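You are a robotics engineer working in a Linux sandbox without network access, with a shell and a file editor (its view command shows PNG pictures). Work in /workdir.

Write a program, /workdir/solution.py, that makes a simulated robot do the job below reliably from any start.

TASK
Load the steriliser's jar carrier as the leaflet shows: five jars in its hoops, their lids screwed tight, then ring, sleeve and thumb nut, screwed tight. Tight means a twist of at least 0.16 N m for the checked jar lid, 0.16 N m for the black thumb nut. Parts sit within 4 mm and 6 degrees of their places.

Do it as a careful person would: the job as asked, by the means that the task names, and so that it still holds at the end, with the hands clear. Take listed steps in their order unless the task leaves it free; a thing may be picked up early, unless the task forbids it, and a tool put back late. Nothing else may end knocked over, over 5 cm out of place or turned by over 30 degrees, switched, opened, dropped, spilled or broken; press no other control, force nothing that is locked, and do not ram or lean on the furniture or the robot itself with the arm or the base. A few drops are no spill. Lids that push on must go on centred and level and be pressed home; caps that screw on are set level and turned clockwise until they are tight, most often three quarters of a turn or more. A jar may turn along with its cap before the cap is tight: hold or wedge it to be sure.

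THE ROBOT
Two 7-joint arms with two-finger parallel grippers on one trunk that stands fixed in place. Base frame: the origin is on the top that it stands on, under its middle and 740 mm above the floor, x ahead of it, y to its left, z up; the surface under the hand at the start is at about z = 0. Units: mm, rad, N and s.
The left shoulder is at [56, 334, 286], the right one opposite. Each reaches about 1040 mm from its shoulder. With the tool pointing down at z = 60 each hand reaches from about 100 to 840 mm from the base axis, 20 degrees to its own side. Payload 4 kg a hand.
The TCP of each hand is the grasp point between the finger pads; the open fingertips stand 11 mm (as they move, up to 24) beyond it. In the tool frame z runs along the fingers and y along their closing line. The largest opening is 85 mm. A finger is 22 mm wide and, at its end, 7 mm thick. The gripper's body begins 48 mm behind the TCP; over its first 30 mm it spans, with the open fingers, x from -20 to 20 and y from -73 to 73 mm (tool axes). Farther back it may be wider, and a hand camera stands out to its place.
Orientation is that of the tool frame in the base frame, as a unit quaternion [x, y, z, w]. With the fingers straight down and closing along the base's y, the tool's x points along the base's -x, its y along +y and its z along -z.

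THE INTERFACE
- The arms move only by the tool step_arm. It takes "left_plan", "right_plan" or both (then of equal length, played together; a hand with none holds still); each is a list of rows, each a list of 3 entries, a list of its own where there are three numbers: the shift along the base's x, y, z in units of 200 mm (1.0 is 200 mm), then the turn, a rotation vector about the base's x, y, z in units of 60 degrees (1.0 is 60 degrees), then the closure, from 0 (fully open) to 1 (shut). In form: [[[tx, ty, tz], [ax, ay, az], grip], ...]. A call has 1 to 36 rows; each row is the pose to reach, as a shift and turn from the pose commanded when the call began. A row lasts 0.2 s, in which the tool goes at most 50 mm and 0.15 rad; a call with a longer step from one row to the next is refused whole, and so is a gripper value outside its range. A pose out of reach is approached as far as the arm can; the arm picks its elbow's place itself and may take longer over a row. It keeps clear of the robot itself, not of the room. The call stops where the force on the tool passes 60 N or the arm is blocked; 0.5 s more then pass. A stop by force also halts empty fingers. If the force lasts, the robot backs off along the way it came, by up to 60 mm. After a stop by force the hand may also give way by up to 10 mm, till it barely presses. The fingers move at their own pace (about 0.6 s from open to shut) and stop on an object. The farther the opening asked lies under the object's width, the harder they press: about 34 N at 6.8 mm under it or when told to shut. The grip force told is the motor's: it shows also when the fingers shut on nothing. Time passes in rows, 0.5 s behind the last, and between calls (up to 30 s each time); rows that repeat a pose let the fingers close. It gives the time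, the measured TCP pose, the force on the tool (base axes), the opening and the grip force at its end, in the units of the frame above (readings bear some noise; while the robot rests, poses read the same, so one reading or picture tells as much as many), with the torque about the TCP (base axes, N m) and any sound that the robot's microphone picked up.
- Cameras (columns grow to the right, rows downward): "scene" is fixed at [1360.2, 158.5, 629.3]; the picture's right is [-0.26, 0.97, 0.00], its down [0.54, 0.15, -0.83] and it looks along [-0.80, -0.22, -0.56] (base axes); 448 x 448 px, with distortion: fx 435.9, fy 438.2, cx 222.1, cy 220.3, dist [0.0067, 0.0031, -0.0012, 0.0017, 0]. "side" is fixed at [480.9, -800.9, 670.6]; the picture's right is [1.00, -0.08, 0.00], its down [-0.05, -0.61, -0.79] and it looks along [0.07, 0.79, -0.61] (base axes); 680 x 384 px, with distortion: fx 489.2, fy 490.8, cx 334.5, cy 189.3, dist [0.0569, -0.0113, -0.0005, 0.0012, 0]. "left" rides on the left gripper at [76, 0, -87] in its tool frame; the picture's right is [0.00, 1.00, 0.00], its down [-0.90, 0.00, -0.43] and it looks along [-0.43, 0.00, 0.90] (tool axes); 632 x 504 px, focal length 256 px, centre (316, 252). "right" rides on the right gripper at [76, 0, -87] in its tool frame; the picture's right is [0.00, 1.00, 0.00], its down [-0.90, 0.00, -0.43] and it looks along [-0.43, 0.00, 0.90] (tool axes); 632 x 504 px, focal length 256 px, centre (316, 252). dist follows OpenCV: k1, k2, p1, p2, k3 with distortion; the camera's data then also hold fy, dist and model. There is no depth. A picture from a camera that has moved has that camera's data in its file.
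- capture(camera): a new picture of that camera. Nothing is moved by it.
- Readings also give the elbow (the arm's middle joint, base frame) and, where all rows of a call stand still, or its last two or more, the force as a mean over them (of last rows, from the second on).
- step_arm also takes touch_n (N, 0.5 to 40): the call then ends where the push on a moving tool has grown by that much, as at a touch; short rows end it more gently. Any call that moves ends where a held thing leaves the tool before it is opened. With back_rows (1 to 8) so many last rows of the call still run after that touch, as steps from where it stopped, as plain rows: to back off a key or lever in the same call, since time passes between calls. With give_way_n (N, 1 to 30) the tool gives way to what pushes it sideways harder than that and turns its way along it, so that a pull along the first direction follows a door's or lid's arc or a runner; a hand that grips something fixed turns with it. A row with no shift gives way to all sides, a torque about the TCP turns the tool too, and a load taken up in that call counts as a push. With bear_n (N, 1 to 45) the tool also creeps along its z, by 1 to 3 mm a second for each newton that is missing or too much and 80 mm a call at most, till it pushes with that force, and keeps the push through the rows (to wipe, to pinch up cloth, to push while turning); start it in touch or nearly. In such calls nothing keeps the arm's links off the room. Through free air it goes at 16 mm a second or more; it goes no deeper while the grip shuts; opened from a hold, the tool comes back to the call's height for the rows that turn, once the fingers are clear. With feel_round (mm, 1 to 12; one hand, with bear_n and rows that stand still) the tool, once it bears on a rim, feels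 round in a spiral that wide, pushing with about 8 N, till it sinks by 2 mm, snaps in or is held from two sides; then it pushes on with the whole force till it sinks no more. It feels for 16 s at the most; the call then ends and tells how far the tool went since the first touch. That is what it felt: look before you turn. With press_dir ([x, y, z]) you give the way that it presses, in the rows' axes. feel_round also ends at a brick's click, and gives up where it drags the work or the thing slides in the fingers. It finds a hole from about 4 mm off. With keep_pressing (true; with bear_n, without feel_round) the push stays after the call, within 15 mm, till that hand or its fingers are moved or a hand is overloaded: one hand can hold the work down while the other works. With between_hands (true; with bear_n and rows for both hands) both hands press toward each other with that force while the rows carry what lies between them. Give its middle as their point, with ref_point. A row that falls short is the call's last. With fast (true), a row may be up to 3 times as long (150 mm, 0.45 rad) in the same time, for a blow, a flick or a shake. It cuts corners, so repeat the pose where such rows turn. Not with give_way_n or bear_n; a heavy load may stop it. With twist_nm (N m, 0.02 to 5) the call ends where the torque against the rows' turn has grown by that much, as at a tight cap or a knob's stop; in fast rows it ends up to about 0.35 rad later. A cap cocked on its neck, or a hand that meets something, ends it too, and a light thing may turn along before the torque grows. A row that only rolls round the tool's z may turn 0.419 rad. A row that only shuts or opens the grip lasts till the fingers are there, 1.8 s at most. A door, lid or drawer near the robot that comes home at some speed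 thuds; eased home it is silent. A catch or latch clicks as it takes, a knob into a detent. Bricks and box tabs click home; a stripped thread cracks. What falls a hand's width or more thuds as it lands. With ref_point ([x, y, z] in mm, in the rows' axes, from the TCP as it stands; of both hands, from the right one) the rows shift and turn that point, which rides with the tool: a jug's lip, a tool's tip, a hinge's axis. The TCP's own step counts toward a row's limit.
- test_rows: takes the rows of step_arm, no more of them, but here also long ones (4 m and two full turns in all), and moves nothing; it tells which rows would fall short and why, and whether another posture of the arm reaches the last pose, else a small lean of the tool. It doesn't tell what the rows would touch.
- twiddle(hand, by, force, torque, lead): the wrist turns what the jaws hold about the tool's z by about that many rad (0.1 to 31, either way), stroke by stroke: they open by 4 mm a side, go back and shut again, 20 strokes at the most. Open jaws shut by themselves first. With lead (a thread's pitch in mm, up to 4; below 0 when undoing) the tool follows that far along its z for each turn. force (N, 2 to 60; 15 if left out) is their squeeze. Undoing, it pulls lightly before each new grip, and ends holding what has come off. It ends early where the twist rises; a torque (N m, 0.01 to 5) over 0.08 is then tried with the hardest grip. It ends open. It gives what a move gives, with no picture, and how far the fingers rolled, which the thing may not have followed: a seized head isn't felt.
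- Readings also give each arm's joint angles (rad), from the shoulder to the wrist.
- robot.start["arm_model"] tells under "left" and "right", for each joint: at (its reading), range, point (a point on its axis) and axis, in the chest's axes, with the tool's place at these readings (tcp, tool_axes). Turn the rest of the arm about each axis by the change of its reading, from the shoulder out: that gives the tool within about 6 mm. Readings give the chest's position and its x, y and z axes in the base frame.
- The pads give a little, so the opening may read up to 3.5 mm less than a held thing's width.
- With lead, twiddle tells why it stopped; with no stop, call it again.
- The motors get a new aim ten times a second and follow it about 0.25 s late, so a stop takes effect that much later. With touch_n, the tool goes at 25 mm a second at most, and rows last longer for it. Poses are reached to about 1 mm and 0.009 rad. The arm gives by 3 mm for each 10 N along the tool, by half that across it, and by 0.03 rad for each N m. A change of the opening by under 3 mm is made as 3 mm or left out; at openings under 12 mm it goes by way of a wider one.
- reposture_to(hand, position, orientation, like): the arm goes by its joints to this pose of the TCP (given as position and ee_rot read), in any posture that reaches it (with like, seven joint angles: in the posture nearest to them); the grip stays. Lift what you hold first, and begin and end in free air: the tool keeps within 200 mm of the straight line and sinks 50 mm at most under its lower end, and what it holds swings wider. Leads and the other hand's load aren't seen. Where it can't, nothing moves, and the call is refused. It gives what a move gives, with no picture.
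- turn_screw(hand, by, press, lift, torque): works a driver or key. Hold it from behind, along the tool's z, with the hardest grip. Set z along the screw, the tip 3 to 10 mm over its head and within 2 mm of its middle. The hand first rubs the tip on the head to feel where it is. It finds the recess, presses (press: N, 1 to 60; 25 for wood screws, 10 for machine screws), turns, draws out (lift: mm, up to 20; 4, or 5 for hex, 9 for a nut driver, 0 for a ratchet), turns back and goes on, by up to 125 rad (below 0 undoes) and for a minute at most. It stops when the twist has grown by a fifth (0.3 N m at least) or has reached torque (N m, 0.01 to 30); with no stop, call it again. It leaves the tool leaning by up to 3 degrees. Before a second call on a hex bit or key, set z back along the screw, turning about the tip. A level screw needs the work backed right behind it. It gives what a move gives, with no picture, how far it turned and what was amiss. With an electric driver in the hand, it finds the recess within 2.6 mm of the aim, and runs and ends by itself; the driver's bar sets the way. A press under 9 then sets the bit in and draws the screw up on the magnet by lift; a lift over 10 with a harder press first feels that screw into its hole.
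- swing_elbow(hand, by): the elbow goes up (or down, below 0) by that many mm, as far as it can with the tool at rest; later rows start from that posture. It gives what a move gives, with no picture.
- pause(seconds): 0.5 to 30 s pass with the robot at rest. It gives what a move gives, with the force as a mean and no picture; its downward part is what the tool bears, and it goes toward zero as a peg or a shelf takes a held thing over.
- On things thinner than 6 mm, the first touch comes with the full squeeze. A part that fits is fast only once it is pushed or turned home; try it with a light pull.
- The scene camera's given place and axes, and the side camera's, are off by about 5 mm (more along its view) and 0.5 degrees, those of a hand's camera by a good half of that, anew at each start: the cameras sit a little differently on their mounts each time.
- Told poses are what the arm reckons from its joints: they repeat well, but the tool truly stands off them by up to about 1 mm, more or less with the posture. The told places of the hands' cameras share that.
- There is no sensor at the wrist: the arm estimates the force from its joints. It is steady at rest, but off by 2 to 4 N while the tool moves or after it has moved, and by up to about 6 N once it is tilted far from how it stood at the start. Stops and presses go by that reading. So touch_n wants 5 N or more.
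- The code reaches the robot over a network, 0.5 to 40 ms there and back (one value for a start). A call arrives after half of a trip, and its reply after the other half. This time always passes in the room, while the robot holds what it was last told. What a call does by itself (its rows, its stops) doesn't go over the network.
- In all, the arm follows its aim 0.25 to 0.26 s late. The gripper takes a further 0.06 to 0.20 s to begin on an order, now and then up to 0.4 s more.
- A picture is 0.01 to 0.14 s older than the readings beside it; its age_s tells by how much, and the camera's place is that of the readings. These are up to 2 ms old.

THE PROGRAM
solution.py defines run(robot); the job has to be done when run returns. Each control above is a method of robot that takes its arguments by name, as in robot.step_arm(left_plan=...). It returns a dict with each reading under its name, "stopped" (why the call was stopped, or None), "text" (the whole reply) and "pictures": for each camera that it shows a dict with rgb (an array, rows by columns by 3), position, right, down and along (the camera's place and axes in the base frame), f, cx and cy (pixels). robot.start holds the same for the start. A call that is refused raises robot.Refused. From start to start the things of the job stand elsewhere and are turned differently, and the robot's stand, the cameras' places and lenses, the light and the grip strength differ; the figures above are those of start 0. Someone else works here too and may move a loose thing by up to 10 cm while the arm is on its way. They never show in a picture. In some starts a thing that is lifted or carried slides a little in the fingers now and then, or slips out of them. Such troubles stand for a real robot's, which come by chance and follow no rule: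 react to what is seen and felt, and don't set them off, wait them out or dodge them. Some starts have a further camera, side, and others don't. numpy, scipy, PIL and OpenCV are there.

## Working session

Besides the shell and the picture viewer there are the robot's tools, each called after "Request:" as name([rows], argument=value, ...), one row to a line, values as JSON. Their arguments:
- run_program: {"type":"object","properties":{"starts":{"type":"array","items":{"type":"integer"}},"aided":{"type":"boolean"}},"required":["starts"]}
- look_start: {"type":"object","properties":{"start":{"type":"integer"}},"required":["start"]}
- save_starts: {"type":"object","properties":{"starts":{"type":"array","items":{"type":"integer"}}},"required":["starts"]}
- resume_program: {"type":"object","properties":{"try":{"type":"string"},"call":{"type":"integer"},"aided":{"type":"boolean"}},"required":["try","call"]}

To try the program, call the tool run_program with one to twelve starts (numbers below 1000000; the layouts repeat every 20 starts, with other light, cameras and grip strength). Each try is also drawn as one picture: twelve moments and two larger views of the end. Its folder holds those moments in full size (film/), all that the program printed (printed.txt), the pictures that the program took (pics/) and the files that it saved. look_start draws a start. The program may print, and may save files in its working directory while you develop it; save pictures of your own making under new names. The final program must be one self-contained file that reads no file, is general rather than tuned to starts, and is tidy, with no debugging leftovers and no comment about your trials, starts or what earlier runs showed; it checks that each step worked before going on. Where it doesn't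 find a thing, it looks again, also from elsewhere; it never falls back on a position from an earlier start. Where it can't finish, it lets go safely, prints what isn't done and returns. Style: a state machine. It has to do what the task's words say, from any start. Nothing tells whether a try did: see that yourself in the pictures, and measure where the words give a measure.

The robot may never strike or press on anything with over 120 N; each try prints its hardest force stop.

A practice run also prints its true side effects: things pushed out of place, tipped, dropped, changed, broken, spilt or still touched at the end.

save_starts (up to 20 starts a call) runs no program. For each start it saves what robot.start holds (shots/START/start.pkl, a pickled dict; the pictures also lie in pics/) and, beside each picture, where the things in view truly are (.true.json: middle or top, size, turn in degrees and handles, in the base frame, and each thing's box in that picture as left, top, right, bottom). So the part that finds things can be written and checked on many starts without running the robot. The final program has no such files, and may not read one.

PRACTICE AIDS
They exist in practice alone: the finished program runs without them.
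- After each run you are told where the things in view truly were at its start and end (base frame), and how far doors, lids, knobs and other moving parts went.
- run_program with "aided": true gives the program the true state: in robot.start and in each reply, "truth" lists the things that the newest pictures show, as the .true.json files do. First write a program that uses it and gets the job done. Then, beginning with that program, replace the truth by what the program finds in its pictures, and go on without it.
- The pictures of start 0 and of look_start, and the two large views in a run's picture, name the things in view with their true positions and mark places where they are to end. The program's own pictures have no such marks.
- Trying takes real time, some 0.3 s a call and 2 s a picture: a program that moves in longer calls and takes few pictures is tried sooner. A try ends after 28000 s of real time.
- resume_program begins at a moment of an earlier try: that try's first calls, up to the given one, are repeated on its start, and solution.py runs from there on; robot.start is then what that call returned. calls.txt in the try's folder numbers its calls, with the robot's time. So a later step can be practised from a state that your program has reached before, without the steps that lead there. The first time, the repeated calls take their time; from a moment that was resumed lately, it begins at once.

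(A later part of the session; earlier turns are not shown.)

```bash
cd /workdir; cat src/b_world.py
```

```text
# ---------------------------------------------------------------- the things and the room they take

SIZES = {"jar": (27.0, 66.0), "lid": (26.0, 10.5), "ring": (74.0, 22.0), "sleeve": (10.0, 40.0), "nut": (16.0, 17.0),
         "post": (4.0, 70.0)}
COUNTS = {"jar": 5, "lid": 5, "ring": 1, "sleeve": 1, "nut": 1}
HUB_RADIUS, RING_THICKNESS, COLLAR_RADIUS = 11.0, 3.0, 8.5
BOARD_TOP, BOARD_HALF = 12.0, vec(345, 170)
PLATE_TOP, PLATE_RADIUS = 20.4, 103.0
HOOP_TOP, HOOP_RADIUS, HOOP_CIRCLE = 48.0, 33.0, 66.0
POST_TOP, POST_RADIUS = 171.0, 4.0
SEATS = {"jar": PLATE_TOP, "lid": 80.3, "ring": 88.3, "sleeve": 110.3, "nut": 159.0}
ENTRIES = {"jar": HOOP_TOP, "lid": 86.4, "ring": POST_TOP, "sleeve": POST_TOP, "nut": POST_TOP, "post": POST_TOP}
SCREWED_DOWN = {"lid": 77.8, "nut": 150.6}
LEAFLET_SIZE, LEAFLET_LEAN = vec(420, 193, 265), 133.0
EASY_REACH, TABLE_SIDE, SHELF_TOP = 695.0, 625.0, 385.0
FIFTH = 2 * np.pi / 5
TIGHT = 0.16


class Trouble(Exception):
    """A step did not work out."""


class Thing:
    """A round part: its middle, its axis (foot to top), its turn about the vertical and its slot in the carrier.

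    Of a lid or the nut it is also noted whether it is screwed down, and the twist that it has withstood.
    """

    def __init__(self, kind, centre, axis=UP, spin=0.0, slot=None):
        self.kind, self.centre, self.axis, self.spin = kind, np.array(centre, float), unit(axis), spin
        self.radius, self.height = SIZES[kind]
        self.slot, self.screwed, self.twist = slot, False, 0.0

    @property
    def fitted(self):
        return self.slot is not None

    @property
    def tight(self):
        return self.twist >= TIGHT

    @property
    def flat(self):
        return self.kind in ("lid", "nut", "ring")

    @property
    def tilt(self):
        return angle_between(self.axis, UP)

    @property
    def leaning(self):
        return abs(math.sin(2 * self.tilt)) > 0.38

    @property
    def lying(self):
        return self.tilt > 0.7 and not self.flat

    @property
    def look(self):
        """The name of its outline; a sleeve with one end raised shows that end as a standing one does."""
        return "lying " + self.kind if self.lying and (self.kind == "jar" or self.tilt > 1.35) else self.kind

    @property
    def top(self):
        return self.centre + self.axis * self.height / 2

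    @property
    def foot(self):
        return self.centre - self.axis * self.height / 2

    @property
    def grip_width(self):
        return 2 * (HUB_RADIUS if self.kind == "ring" else self.radius)

    def moved(self, R, shift):
        spin = bearing(swing(UP, R @ self.axis).T @ R @ swing(UP, self.axis) @ heading(self.spin))
        return Thing(self.kind, R @ self.centre + shift, R @ self.axis, spin)

    def held_from(self, pose):
        """The same thing in the frame of a tool pose."""
        return self.moved(pose[1].T, -pose[1].T @ pose[0])

    def adopt(self, other):
        self.centre, self.axis, self.spin = other.centre, other.axis, other.spin

    def cylinders(self):
        if self.kind != "ring":
            return [(self.centre, self.axis, self.radius, self.height / 2)]
        return [(self.centre, self.axis, HUB_RADIUS, self.height / 2),
                (self.foot + self.axis * RING_THICKNESS / 2, self.axis, self.radius, RING_THICKNESS / 2)]

    def shell(self):
        """Points on the outside, for clearance checks."""
        rims = [circle(c + a * h * end, a, r, 12 if r < 40 else 30)
                for c, a, r, h in self.cylinders() for end in ((-1, 0, 1) if h > 10 else (-1, 1))]
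        return np.vstack(rims + [self.foot[None]])


def circle(centre, axis, radius, count):
    u, v = across(axis)
    t = np.arange(count)[:, None] * 2 * np.pi / count
    return centre + radius * (np.cos(t) * u + np.sin(t) * v)


class Flat:
    """The place and turn of something that stands level: carrier, board or leaflet."""

    def __init__(self, x, y, yaw):
        self.centre, self.yaw = vec(x, y, 0), float(yaw)

    def to_base(self, local):
        return np.asarray(local) @ rot(self.yaw * UP).T + self.centre

    def to_local(self, points):
        return (np.asarray(points) - self.centre) @ rot(self.yaw * UP)


def box_distance(local, half):
    d = np.abs(local) - half
    return np.linalg.norm(np.maximum(d, 0), axis=-1) + np.minimum(d.max(-1), 0)


class World:
    """What is known of the table."""

    def __init__(self):
        self.things = []
        self.carrier = self.board = self.leaflet = None
        self.pegs = []

    def of(self, kind, fitted=None):
        return [t for t in self.things if t.kind == kind and fitted in (None, t.fitted)]

    def fitted(self):
        return [t for t in self.things if t.fitted]

    def in_slot(self, kind, slot):
        return next((t for t in self.of(kind) if t.slot == slot), None)

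    def free_slots(self, kind):
        return [slot for slot in range(COUNTS[kind]) if self.in_slot(kind, slot) is None]

    def hoop(self, slot):
        return self.carrier.centre + HOOP_CIRCLE * heading(self.carrier.yaw + slot * FIFTH)

    def seat(self, kind, slot):
        """A part as it stands when it has just been set in its slot."""
        place = self.hoop(slot) if kind in ("jar", "lid") else self.carrier.centre
        if kind == "lid" and self.in_slot("jar", slot):
            place = self.in_slot("jar", slot).centre
        return Thing(kind, at_height(place, SEATS[kind] + SIZES[kind][1] / 2), UP, self.carrier.yaw, slot)

    def move_carrier(self, carrier):
        """Takes a new place of the carrier over, for the parts in it as well."""
        old = self.carrier or carrier
        self.carrier = Flat(*carrier.centre[:2], old.yaw + wrap(5 * (carrier.yaw - old.yaw)) / 5)
        R = rot((self.carrier.yaw - old.yaw) * UP)
        for thing in self.fitted():
            thing.adopt(thing.moved(R, carrier.centre - R @ old.centre))

    def ring_turn(self, ring):
        """How far the ring's spokes are turned from the hoops."""
        return wrap(5 * (ring.spin - self.carrier.yaw)) / 5

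    def within_board(self, p):
        """How far a place lies inside the board's edge; below zero outside."""
        return -float(box_distance(self.board.to_local(p)[:2], BOARD_HALF))

    def floor(self, p):
        return BOARD_TOP if self.within_board(p) > 0 else 0.0

    def distance(self, points, skip=()):
        """Distance of points from the nearest thing; skip may name things, "floor" and "carrier"."""
        shapes = [(vec(-90, 0, 330), unit(vec(-0.3, 0, 1)), 75, 400), (vec(0, 0, 45), UP, 75, 45)]
        shapes += [c for t in self.things if t not in skip for c in t.cylinders()]
        shapes += [(at_height(peg, 19), UP, 5, 7) for peg in self.pegs]
        if self.carrier is not None and "carrier" not in skip:
            standing = [(self.carrier.centre, PLATE_RADIUS, PLATE_TOP), (self.carrier.centre, POST_RADIUS, POST_TOP)]
            standing += [(self.hoop(slot), HOOP_RADIUS, HOOP_TOP) for slot in range(COUNTS["jar"])]
            shapes += [(at_height(place, top / 2), UP, radius, top / 2) for place, radius, top in standing]
        centres, axes, radii, halves = (np.array(column) for column in zip(*shapes))
        flat = points.reshape(-1, 3)
        along = flat @ axes.T - (centres * axes).sum(1)
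        square = (flat ** 2).sum(1)[:, None] - 2 * flat @ centres.T + (centres ** 2).sum(1)
        side, end = np.sqrt(np.maximum(square - along ** 2, 0)) - radii, np.abs(along) - halves
        d = np.where((side > 0) & (end > 0), np.sqrt(side ** 2 + end ** 2), np.maximum(side, end)).min(1)
        d = np.minimum(d, np.maximum(TABLE_SIDE - np.abs(flat[:, 1]), flat[:, 2] - SHELF_TOP))
        if "floor" not in skip:
            d = np.minimum(d, flat[:, 2])
            if self.board is not None:
                d = np.minimum(d, box_distance(self.board.to_local(flat), vec(*BOARD_HALF, BOARD_TOP)))
        return np.minimum(d, self.leaflet_distance(flat)).reshape(points.shape[:-1])

    def relief(self, places, reach, skip=()):
        """Height of the highest thing within reach of each place."""
        places = np.pad(places[..., :2], [(0, 0)] * (places.ndim - 1) + [(0, 1)])
        discs = [(vec(60, 330, 0), 65, 400), (vec(60, -330, 0), 65, 400), (vec(0, 0, 0), 90, 400),
                 (self.carrier.centre, PLATE_RADIUS, HOOP_TOP), (self.carrier.centre, POST_RADIUS, POST_TOP)]
        discs += [(peg, 5, 26) for peg in self.pegs]
        for centre, axis, radius, half in [c for t in self.things if t not in skip for c in t.cylinders()]:
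            lean = math.hypot(*axis[:2])
            discs.append((centre, math.hypot(radius, half * lean), centre[2] + half * abs(axis[2]) + radius * lean))
        height = np.where(box_distance(self.board.to_local(places)[..., :2], BOARD_HALF) < reach, BOARD_TOP, 0.0)
        for centre, radius, top in discs:
            near = np.linalg.norm(places[..., :2] - centre[:2], axis=-1) < radius + reach
            height = np.where(near, np.maximum(height, top), height)
        near = box_distance(self.leaflet.to_local(places)[..., :2], LEAFLET_SIZE[:2] / 2) < reach + 25
        return np.where(near, LEAFLET_SIZE[2], height)

    def low_way(self, start, goal, reach, skip, shoulder, cell=10.0):
        """A way, as seen from above, that keeps over low ground, over the board and within an arm's reach."""
        low = np.minimum(start, goal)[:2] - 260
        count = ((np.maximum(start, goal)[:2] + 260 - low) / cell).astype(int)
        places = low + cell * np.stack(np.indices(count), axis=-1)
        inside = -box_distance(self.board.to_local(np.pad(places, ((0, 0), (0, 0), (0, 1))))[..., :2], BOARD_HALF)
        toll = 1 + np.clip(1 - inside / 50, 0, 3) + np.maximum(self.relief(places, reach + 7, skip) - 14, 0) / 6
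        farthest = max(EASY_REACH, gap(start, shoulder), gap(goal, shoulder))
        toll += np.maximum(np.linalg.norm(places - shoulder[:2], axis=-1) - farthest, 0)
        index = np.arange(toll.size).reshape(toll.shape)[2:-2, 2:-2].ravel()
        hops = [(0, 1), (1, 0), (1, 1), (1, -1), (1, 2), (1, -2), (2, 1), (2, -1)]
        ends = np.concatenate([index + i * count[1] + j for i, j in hops])
        lengths = np.repeat([math.hypot(*hop) for hop in hops], len(index))
        index = np.tile(index, len(hops))
        graph = sparse.csr_matrix((lengths * (toll.flat[index] + toll.flat[ends]), (index, ends)), (toll.size,) * 2)
        first, last = (np.ravel_multi_index(np.round((p[:2] - low) / cell).astype(int), count) for p in (start, goal))
        before = dijkstra(graph, False, first, return_predecessors=True)[1]
        nodes = [last]
        while nodes[-1] != first:
            nodes.append(before[nodes[-1]])
        way = np.vstack([start[:2], places.reshape(-1, 2)[nodes[-2:0:-1]], goal[:2]])
        way[1:-1] = ndimage.uniform_filter1d(way, 3, axis=0)[1:-1]
        return way

    def leaflet_distance(self, points):
        """The leaflet leans back towards its +y; until it is found it may be anywhere."""
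        _, depth, height = LEAFLET_SIZE
        if self.leaflet is None:
            return points[:, 2] - height + 10
        local = self.leaflet.to_local(points)
        face = (local + (0, depth / 2, 0)) @ unit(vec(0, -height, LEAFLET_LEAN))
        return np.maximum(box_distance(local - UP * height / 2, LEAFLET_SIZE / 2), face) - 4


# ---------------------------------------------------------------- the arms

FULL_OPENING, SQUEEZE, RETREAT = 85.0, 8.0, 50.0


def fingertip(opening):
    """How far the fingertips stand beyond the TCP."""
    return float(np.interp(opening, [0, 20, 32, 52, 60, 72, 85], [24, 24, 23.3, 20.5, 18.7, 15.4, 11]))


def hand_spheres(opening):
    """Spheres (x, y, z, radius) in the tool frame that cover the gripper."""
    y, tip, shut = opening / 2, fingertip(opening), 1 - opening / FULL_OPENING
    half = [(x, y + out, tip - back, 0) for x in (-11, 0, 11)
            for out, back in ((0, 0), (7, 0), (0, 12), (12, 10), (0, 25), (13, 24), (0, 38), (14, 38))]
    outer = np.linspace(vec(y + 24, tip - 54), vec(62 - 7 * shut ** 2, -88 + 23 * shut), 4)
    inner = np.linspace(vec(y + 8, tip - 48), vec(13, -82), 4)
    half += [(x, a, b, 10) for x in (-8, 8) for a, b in np.vstack([outer, inner])]
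    half += [(0, 10, -66, 18), (0, 28, -82, 20), (-42, 4, -92, 15), (-42, 4, -110, 15), (58, 24, -153, 25)]
    half += [(27 * math.cos(a), 27 * math.sin(a), -108, 13) for a in np.radians([22, 67, 112, 157])]
    middle = [(82, 0, -99, 20), (52, 0, -114, 11), (58, 0, -153, 25)]
    middle += [(0, 0, z, 41) for z in (-135, -170, -205, -240, -275)]
    return np.vstack([half, np.array(half) * vec(1, -1, 1, 1), middle])


def link_spheres(points):
    """Centres and radii of spheres that cover the links, from the foot to the wrist."""
    shoulder, elbow, wrist = points[:, 1], points[:, 3], points[:, 5]
    foot = points[:, 0] * vec(1, 1, 0)
    centres = [foot + UP * z for z in (25, 70, 115, 160, 205)] + [shoulder]
    centres += [shoulder + (elbow - shoulder) * k / 7 for k in range(1, 8)]
    centres += [elbow + (wrist - elbow) * k / 6 for k in range(1, 7)]
    radii = vec(58, 58, 56, 56, 62, 80, 70, 60, 54, 54, 58, 66, 76, 64, 54, 48, 48, 52, 60)
    return np.stack(centres, axis=1), radii


def between(start, end, count):
    """Evenly spaced poses after start, up to end."""
    turn = rotvec(end[1] @ start[1].T)
    return [(start[0] + (end[0] - start[0]) * k / count, rot(turn * k / count) @ start[1])
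            for k in range(1, count + 1)]


def steps_between(start, end, shift, turn):
    return int(max(norm(end[0] - start[0]) / shift, norm(rotvec(end[1] @ start[1].T)) / turn)) + 1


class Rig:
    """The robot with its newest reading."""

    def __init__(self, robot, world):
        self.robot, self.world, self.reading = robot, world, robot.start
        self.hands = [Hand(self, "left"), Hand(self, "right")]

    def call(self, name, **arguments):
        try:
            reply = getattr(self.robot, name)(**arguments)
        except self.robot.Refused as refusal:
            raise Trouble("%s was refused: %s" % (name, refusal))
        self.reading = {**self.reading, **reply}
        return reply


class Hand:
    """One arm: where it can go without touching anything, and moving it there."""

    def __init__(self, rig, side):
        self.rig, self.world, self.side = rig, rig.world, side
        self.chain = Chain(rig.reading["arm_model"][side], np.array(rig.reading["chest position"]))
        self.aim, self.asked = self.pose, self.opening
        self.load = self.held = None
        self.mount = np.zeros(6)
        way = 1 if side == "left" else -1
        self.parked = min(self.chain.postures(vec(300, 500 * way, 410), tool(-0.6 * way)), key=lambda q: abs(q[2]))
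        self.random = np.random.default_rng(0)

    def read(self, name):
        return np.array(self.rig.reading["%s_%s" % (self.side, name)], float)

    @property
    def pose(self):
        return self.read("position"), Rotation.from_quat(self.read("ee_rot")).as_matrix()

    @property
    def joints(self):
        return self.read("joint angles")

    @property
    def opening(self):
        return float(self.read("gripper_width"))

    def twist_about(self, place):
        """The torque on the tool about the vertical through a place."""
        return float((self.read("torque") + np.cross((self.pose[0] - place) / 1000, self.read("wrist_force")))[2])

    @property
    def carried(self):
        return self.held.moved(self.pose[1], self.pose[0])

    def take(self, thing):
        """Notes that the fingers have closed on a thing, which centres it between them."""
        self.load, self.held = thing, thing.held_from(self.pose)
        spin = self.carried.spin
        self.held.centre[1], self.held.axis = 0, unit(self.held.axis * (1, 0, 1))
        self.held = Thing(thing.kind, self.carried.centre, self.carried.axis, spin).held_from(self.pose)

    def take_by_its_end(self):
        """Grips a load anew that has slid until the fingers caught a thinner part; it may hang by its very top."""
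        self.set_opening(self.opening - SQUEEZE)
        held = self.held
        hanging = held.centre + held.axis * ((UP * fingertip(self.opening) - held.top) @ held.axis)
        self.held = Thing(held.kind, hanging, held.axis, held.spin)

    @property
    def presses(self):
        return self.read("gripper_force") > 2

    def grips(self, thing):
        """Whether the fingers press on something as wide as this thing."""
        return self.read("gripper_force") > 10 and -4 < self.opening - thing.grip_width < 3

    def look(self):
        return View(self.rig.call("capture", camera=self.side)["pictures"][self.side], self.mount, self.opening)

    @property
    def other(self):
        return next(hand for hand in self.rig.hands if hand is not self)

    def spheres(self, q, opening=None):
        p, R, points, _ = self.chain.forward(q)
        hand = hand_spheres(self.opening if opening is None else opening)
        links, radii = link_spheres(points)
        return p[:, None] + hand[:, :3] @ R.transpose(0, 2, 1), hand[:, 3], links, radii

    def link_room(self, q, beside=None):
        """Room from the arm's links to the things and to the robot itself, the other arm being parked or beside."""
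        hand, hand_radii, links, radii = self.spheres(q)
        room = (self.world.distance(links[:, 6:]) - radii[6:]).min(1)
        big = hand_radii >= 15
        moving, moving_radii = np.hstack([links[:, 6:], hand[:, big]]), np.r_[radii[6:], hand_radii[big]]
        own = np.linalg.norm(moving[:, 11:, None] - links[:, None, :8], axis=-1) - moving_radii[11:, None] - radii[:8]
        theirs, _, their_links, _ = self.other.spheres(self.other.parked if beside is None else beside)
        fixed = np.vstack([their_links[0], theirs[0, big]])
        fixed_radii = np.r_[radii[:6] - 10, radii[6:] + 25, hand_radii[big] + 25]
        apart = np.linalg.norm(moving[:, :, None] - fixed, axis=-1) - moving_radii[:, None] - fixed_radii
        return np.minimum(room, np.minimum(own.min((1, 2)) + 10, apart.min((1, 2))))

    def travel_room(self, q):
        """Room of the whole arm with its load."""
        p, R, _, _ = self.chain.forward(q)
        hand = hand_spheres(self.opening)
        if self.load is not None:
            hand = np.vstack([hand, np.pad(self.held.shell(), ((0, 0), (0, 1)))])
        points = p[:, None] + hand[:, :3] @ R.transpose(0, 2, 1)
        room = (self.world.distance(points, [self.load]) - hand[:, 3]).min(1)
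        return np.minimum(room, self.link_room(q, self.other.joints))

    def follow(self, q, poses, spare=1.0):
        """Of postures at the first pose, those that get along straight lines through the others with some spare."""
        start = q = q[self.link_room(q) > 2 + 5 * spare] if len(q) else q
        slack = self.chain.slack(q)
        for a, b in zip(poses, poses[1:]):
            for p, R in between(a, b, steps_between(a, b, 60, 0.5)):
                if not len(q):
                    break
                q, good = self.chain.refine(q, p, R)
                good &= (self.chain.slack(q) > 0.05 + 0.07 * spare) & (q[:, 3] > 0.25 + 0.2 * spare)
                good &= self.link_room(q) > 2 + 5 * spare
                start, q, slack = start[good], q[good], np.minimum(slack, self.chain.slack(q))[good]
        return start, slack

    def posture_for(self, poses, origin=None):
        """The best posture from which to go through these poses, and its cost; None where there is none."""
        q, slack = self.follow(self.chain.postures(*poses[0]), poses)
        if not len(q):
            return None, math.inf
        origin = self.joints if origin is None else origin
        change = np.abs(q - origin)
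        cost = (change.max(1) + 0.15 * change.sum(1) + 0.8 * np.abs(q[:, 2]) + 6 * np.maximum(0.3 - slack, 0)
                + 3 * np.maximum(0.7 - q[:, 3], 0) + np.maximum(50 - self.link_room(q), 0) / 25)
        return q[cost.argmin()], float(cost.min())

    def trace(self, poses, **stops):
        """Passes through poses, one in each row; tells whether a stop that was asked for ended that."""
        grip = float(np.clip(1 - self.asked / FULL_OPENING, 0, 1))
        for first in range(0, len(poses), 36):
            part, (p, R) = poses[first:first + 36], self.aim
            rows = [[((q - p) / 200).tolist(), (rotvec(S @ R.T) / (np.pi / 3)).tolist(), grip] for q, S in part]
            stopped = self.rig.call("step_arm", **{self.side + "_plan": rows}, **stops)["stopped"]
            if not stops and not stopped and not self.is_at(part[-1]):
                self.rig.call("pause", seconds=1.0)
            missed = not stops and not self.is_at(part[-1])
            self.aim = self.pose if stopped or missed else part[-1]
            if missed or stopped and (not stops or self.load is not None and "left the tool" in stopped):
                raise Trouble("the %s hand did not get where it was sent (%s)" % (self.side, stopped))
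            if stopped:
                return True
        return False

    def is_at(self, pose):
        return norm(self.pose[0] - pose[0]) < 3.5 and norm(rotvec(self.pose[1] @ pose[1].T)) < 0.04

    def line(self, p=None, R=None, opening=None, pace=45.0, turn=0.14, dwell=0, **stops):
        goal = (self.aim[0] if p is None else np.array(p, float), self.aim[1] if R is None else R)
        self.asked = self.asked if opening is None else float(np.clip(opening, 0, FULL_OPENING))
        return self.trace(between(self.aim, goal, steps_between(self.aim, goal, pace, turn)) + [goal] * dwell, **stops)

    def set_opening(self, opening):
        self.line(opening=opening, dwell=1, twist_nm=2)

    def reach(self, pose):
        """Brings the open fingers round a thing, and stops if they meet it."""
        if self.line(*pose, pace=8, touch_n=10) and norm(self.pose[0] - pose[0]) > 3:
            raise Trouble("the %s fingers met something on their way" % self.side)

    def lower(self, z):
        """Goes down to a height, or until the load rests on something."""
        self.line(at_height(self.aim[0], z), pace=5, touch_n=6)

    def push(self, **means):
        """Bears lightly on the load, and then stays wherever that has taken the hand."""
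        self.line(bear_n=8, **means)
        self.assume(self.joints, self.pose)

    def grip(self, thing):
        self.set_opening(thing.grip_width - SQUEEZE)
        if not self.grips(thing):
            raise Trouble("the %s fingers did not close on the %s" % (self.side, thing.kind))

    def let_go(self, back=RETREAT):
        """Opens the fingers and draws them back along themselves, and off the post if they are round that."""
        if self.presses:
            self.set_opening(self.opening + 11)
        self.load = None
        p = self.aim[0] - back * self.aim[1][:, 2]
        if self.world.carrier is not None and gap(p, self.world.carrier.centre) < 25:
            p[2] = max(p[2], POST_TOP + 44)
        if self.line(p, pace=30, twist_nm=2):
            self.line(p, pace=30, twist_nm=2)

    def free_between(self, a, b, room):
        """Whether the way keeps the wanted room, or near its two ends at least the room that there is."""
        count = int(np.abs(b - a).max() / 0.12 + np.abs(b - a)[:4].max() / 0.03) + 2
        q = np.linspace(a, b, count)
        moved = np.linalg.norm(self.chain.forward(q)[0][:, None] - room[0], axis=-1)
        needed = np.minimum(room[2], (room[1] + 0.025 * min(room[2], 6) * moved).min(1))
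        return all((self.travel_room(q[i::4]) >= needed[i::4]).all() for i in range(min(4, count)))

    def raised(self, q, lift):
        """A posture like q with the hand higher, or as much of that as the arm allows."""
        p, R, _, _ = self.chain.forward(q)
        up, good = self.chain.refine(q, p[0] + UP * lift, R[0], 14)
        if good[0] and self.chain.slack(up)[0] > 0.08 and up[0, 3] > 0.25:
            return up[0]
        return q - vec(0, np.sign(q[1]) * lift / max(gap(p[0], self.chain.shoulder), 300), 0, 0, 0, 0, 0)

    def route(self, goal, margin):
        """Postures to pass on a free way to the goal posture."""
        start = self.joints
        ends = np.array([start, goal])
        room = (self.chain.forward(ends)[0], self.travel_room(ends) - (1 if margin > 2 else 5), margin)
        if room[1][1] < -4 * (margin <= 2):
            return None

        def shortened(way):
            kept = [way[0]]
            for here, after in zip(way[1:], way[2:]):
                if not self.free_between(kept[-1], after, room):
                    kept.append(here)
            return kept[1:] + [goal]

        if self.free_between(start, goal, room):
            return [goal]
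        heights = room[0][:, 2]
        for level in sorted(set(heights.max() + vec(0, 45, 100)) | {240, 300, 370, 440}):
            tops = [self.raised(q, level - z) if level > z + 10 else q for q, z in zip((start, goal), heights)]
            way = [start, *tops, goal]
            if all(a is b or self.free_between(a, b, room) for a, b in zip(way, way[1:])):
                return shortened(way)
        way = self.explored(start, goal, room)
        return way and shortened(way)

    def explored(self, start, goal, room):
        """A way found by growing short free steps at random from both ends until they can be joined, or None."""
        trees = [[[q]] + [[q, up] for up in (self.raised(q, lift) for lift in (40, 120, 240))
                          if self.free_between(q, up, room)] for q in (start, goal)]
        for k in range(400):
            own, other = trees[k % 2], trees[1 - k % 2]
            aim = (start + goal) / 2 + self.random.normal(size=7) * vec(0.9, 0.6, 0.9, 0.6, 0.8, 0.7, 1)
            way = min(own, key=lambda way: norm(way[-1] - aim))
            q = way[-1] + 0.5 * unit(aim - way[-1])
            if self.chain.slack(q) > 0.1 and q[3] > 0.3 and self.free_between(way[-1], q, room):
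                own.append(way + [q])
                rest = min(other, key=lambda way: norm(way[-1] - q))
                if self.free_between(q, rest[-1], room):
                    return (own[-1] + rest[::-1])[::-1 if k % 2 else 1]
        return None

    def travel(self, goal):
        """Goes to a posture through free air, in pieces short enough to be followed as planned."""
        way = self.route(goal, 25) or self.route(goal, 14) or self.route(goal, 6) or self.route(goal, 1)
        if way is None:
            raise Trouble("the %s arm has no free way" % self.side)
        for q in way:
            start = self.joints
            if np.abs(q - start).max() < 0.01:
                continue
            for piece in np.linspace(start, q, self.pieces(start, q) + 1)[1:]:
                p, R, _, _ = self.chain.forward(piece)
                self.assume(piece, (p[0], R[0]))

    def assume(self, q, pose):
        """Goes by the joints to a pose, in the posture nearest to q."""
        stopped = self.rig.call("reposture_to", hand=self.side, position=pose[0].tolist(), like=q.tolist(),
                                orientation=Rotation.from_matrix(pose[1]).as_quat().tolist())["stopped"]
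        self.aim = pose
        if stopped or norm(self.pose[0] - pose[0]) > 4:
            self.aim = self.pose
            raise Trouble("the %s arm was held up on its way (%s)" % (self.side, stopped))

    def pieces(self, a, b):
        for count in range(1, 6):
            path = self.chain.forward(np.linspace(a, b, 8 * count + 1))[0]
            parts = [path[8 * i:8 * i + 9] for i in range(count)]
            if all(np.linalg.norm(part - np.linspace(part[0], part[-1], 9), axis=1).max() < 130
                   and part[:, 2].min() > min(part[0, 2], part[-1, 2]) - 30 for part in parts):
                return count
        return 6

    def park(self):
        if norm(self.pose[0] - self.chain.forward(self.parked)[0][0]) > 10:
            self.travel(self.parked)

    def go(self, poses):
        """Goes to the first of these poses in a posture from which the others can be reached."""
        q, _ = self.posture_for(poses)
        if q is None:
            raise Trouble("the %s hand cannot reach there" % self.side)
        self.travel(q)
```

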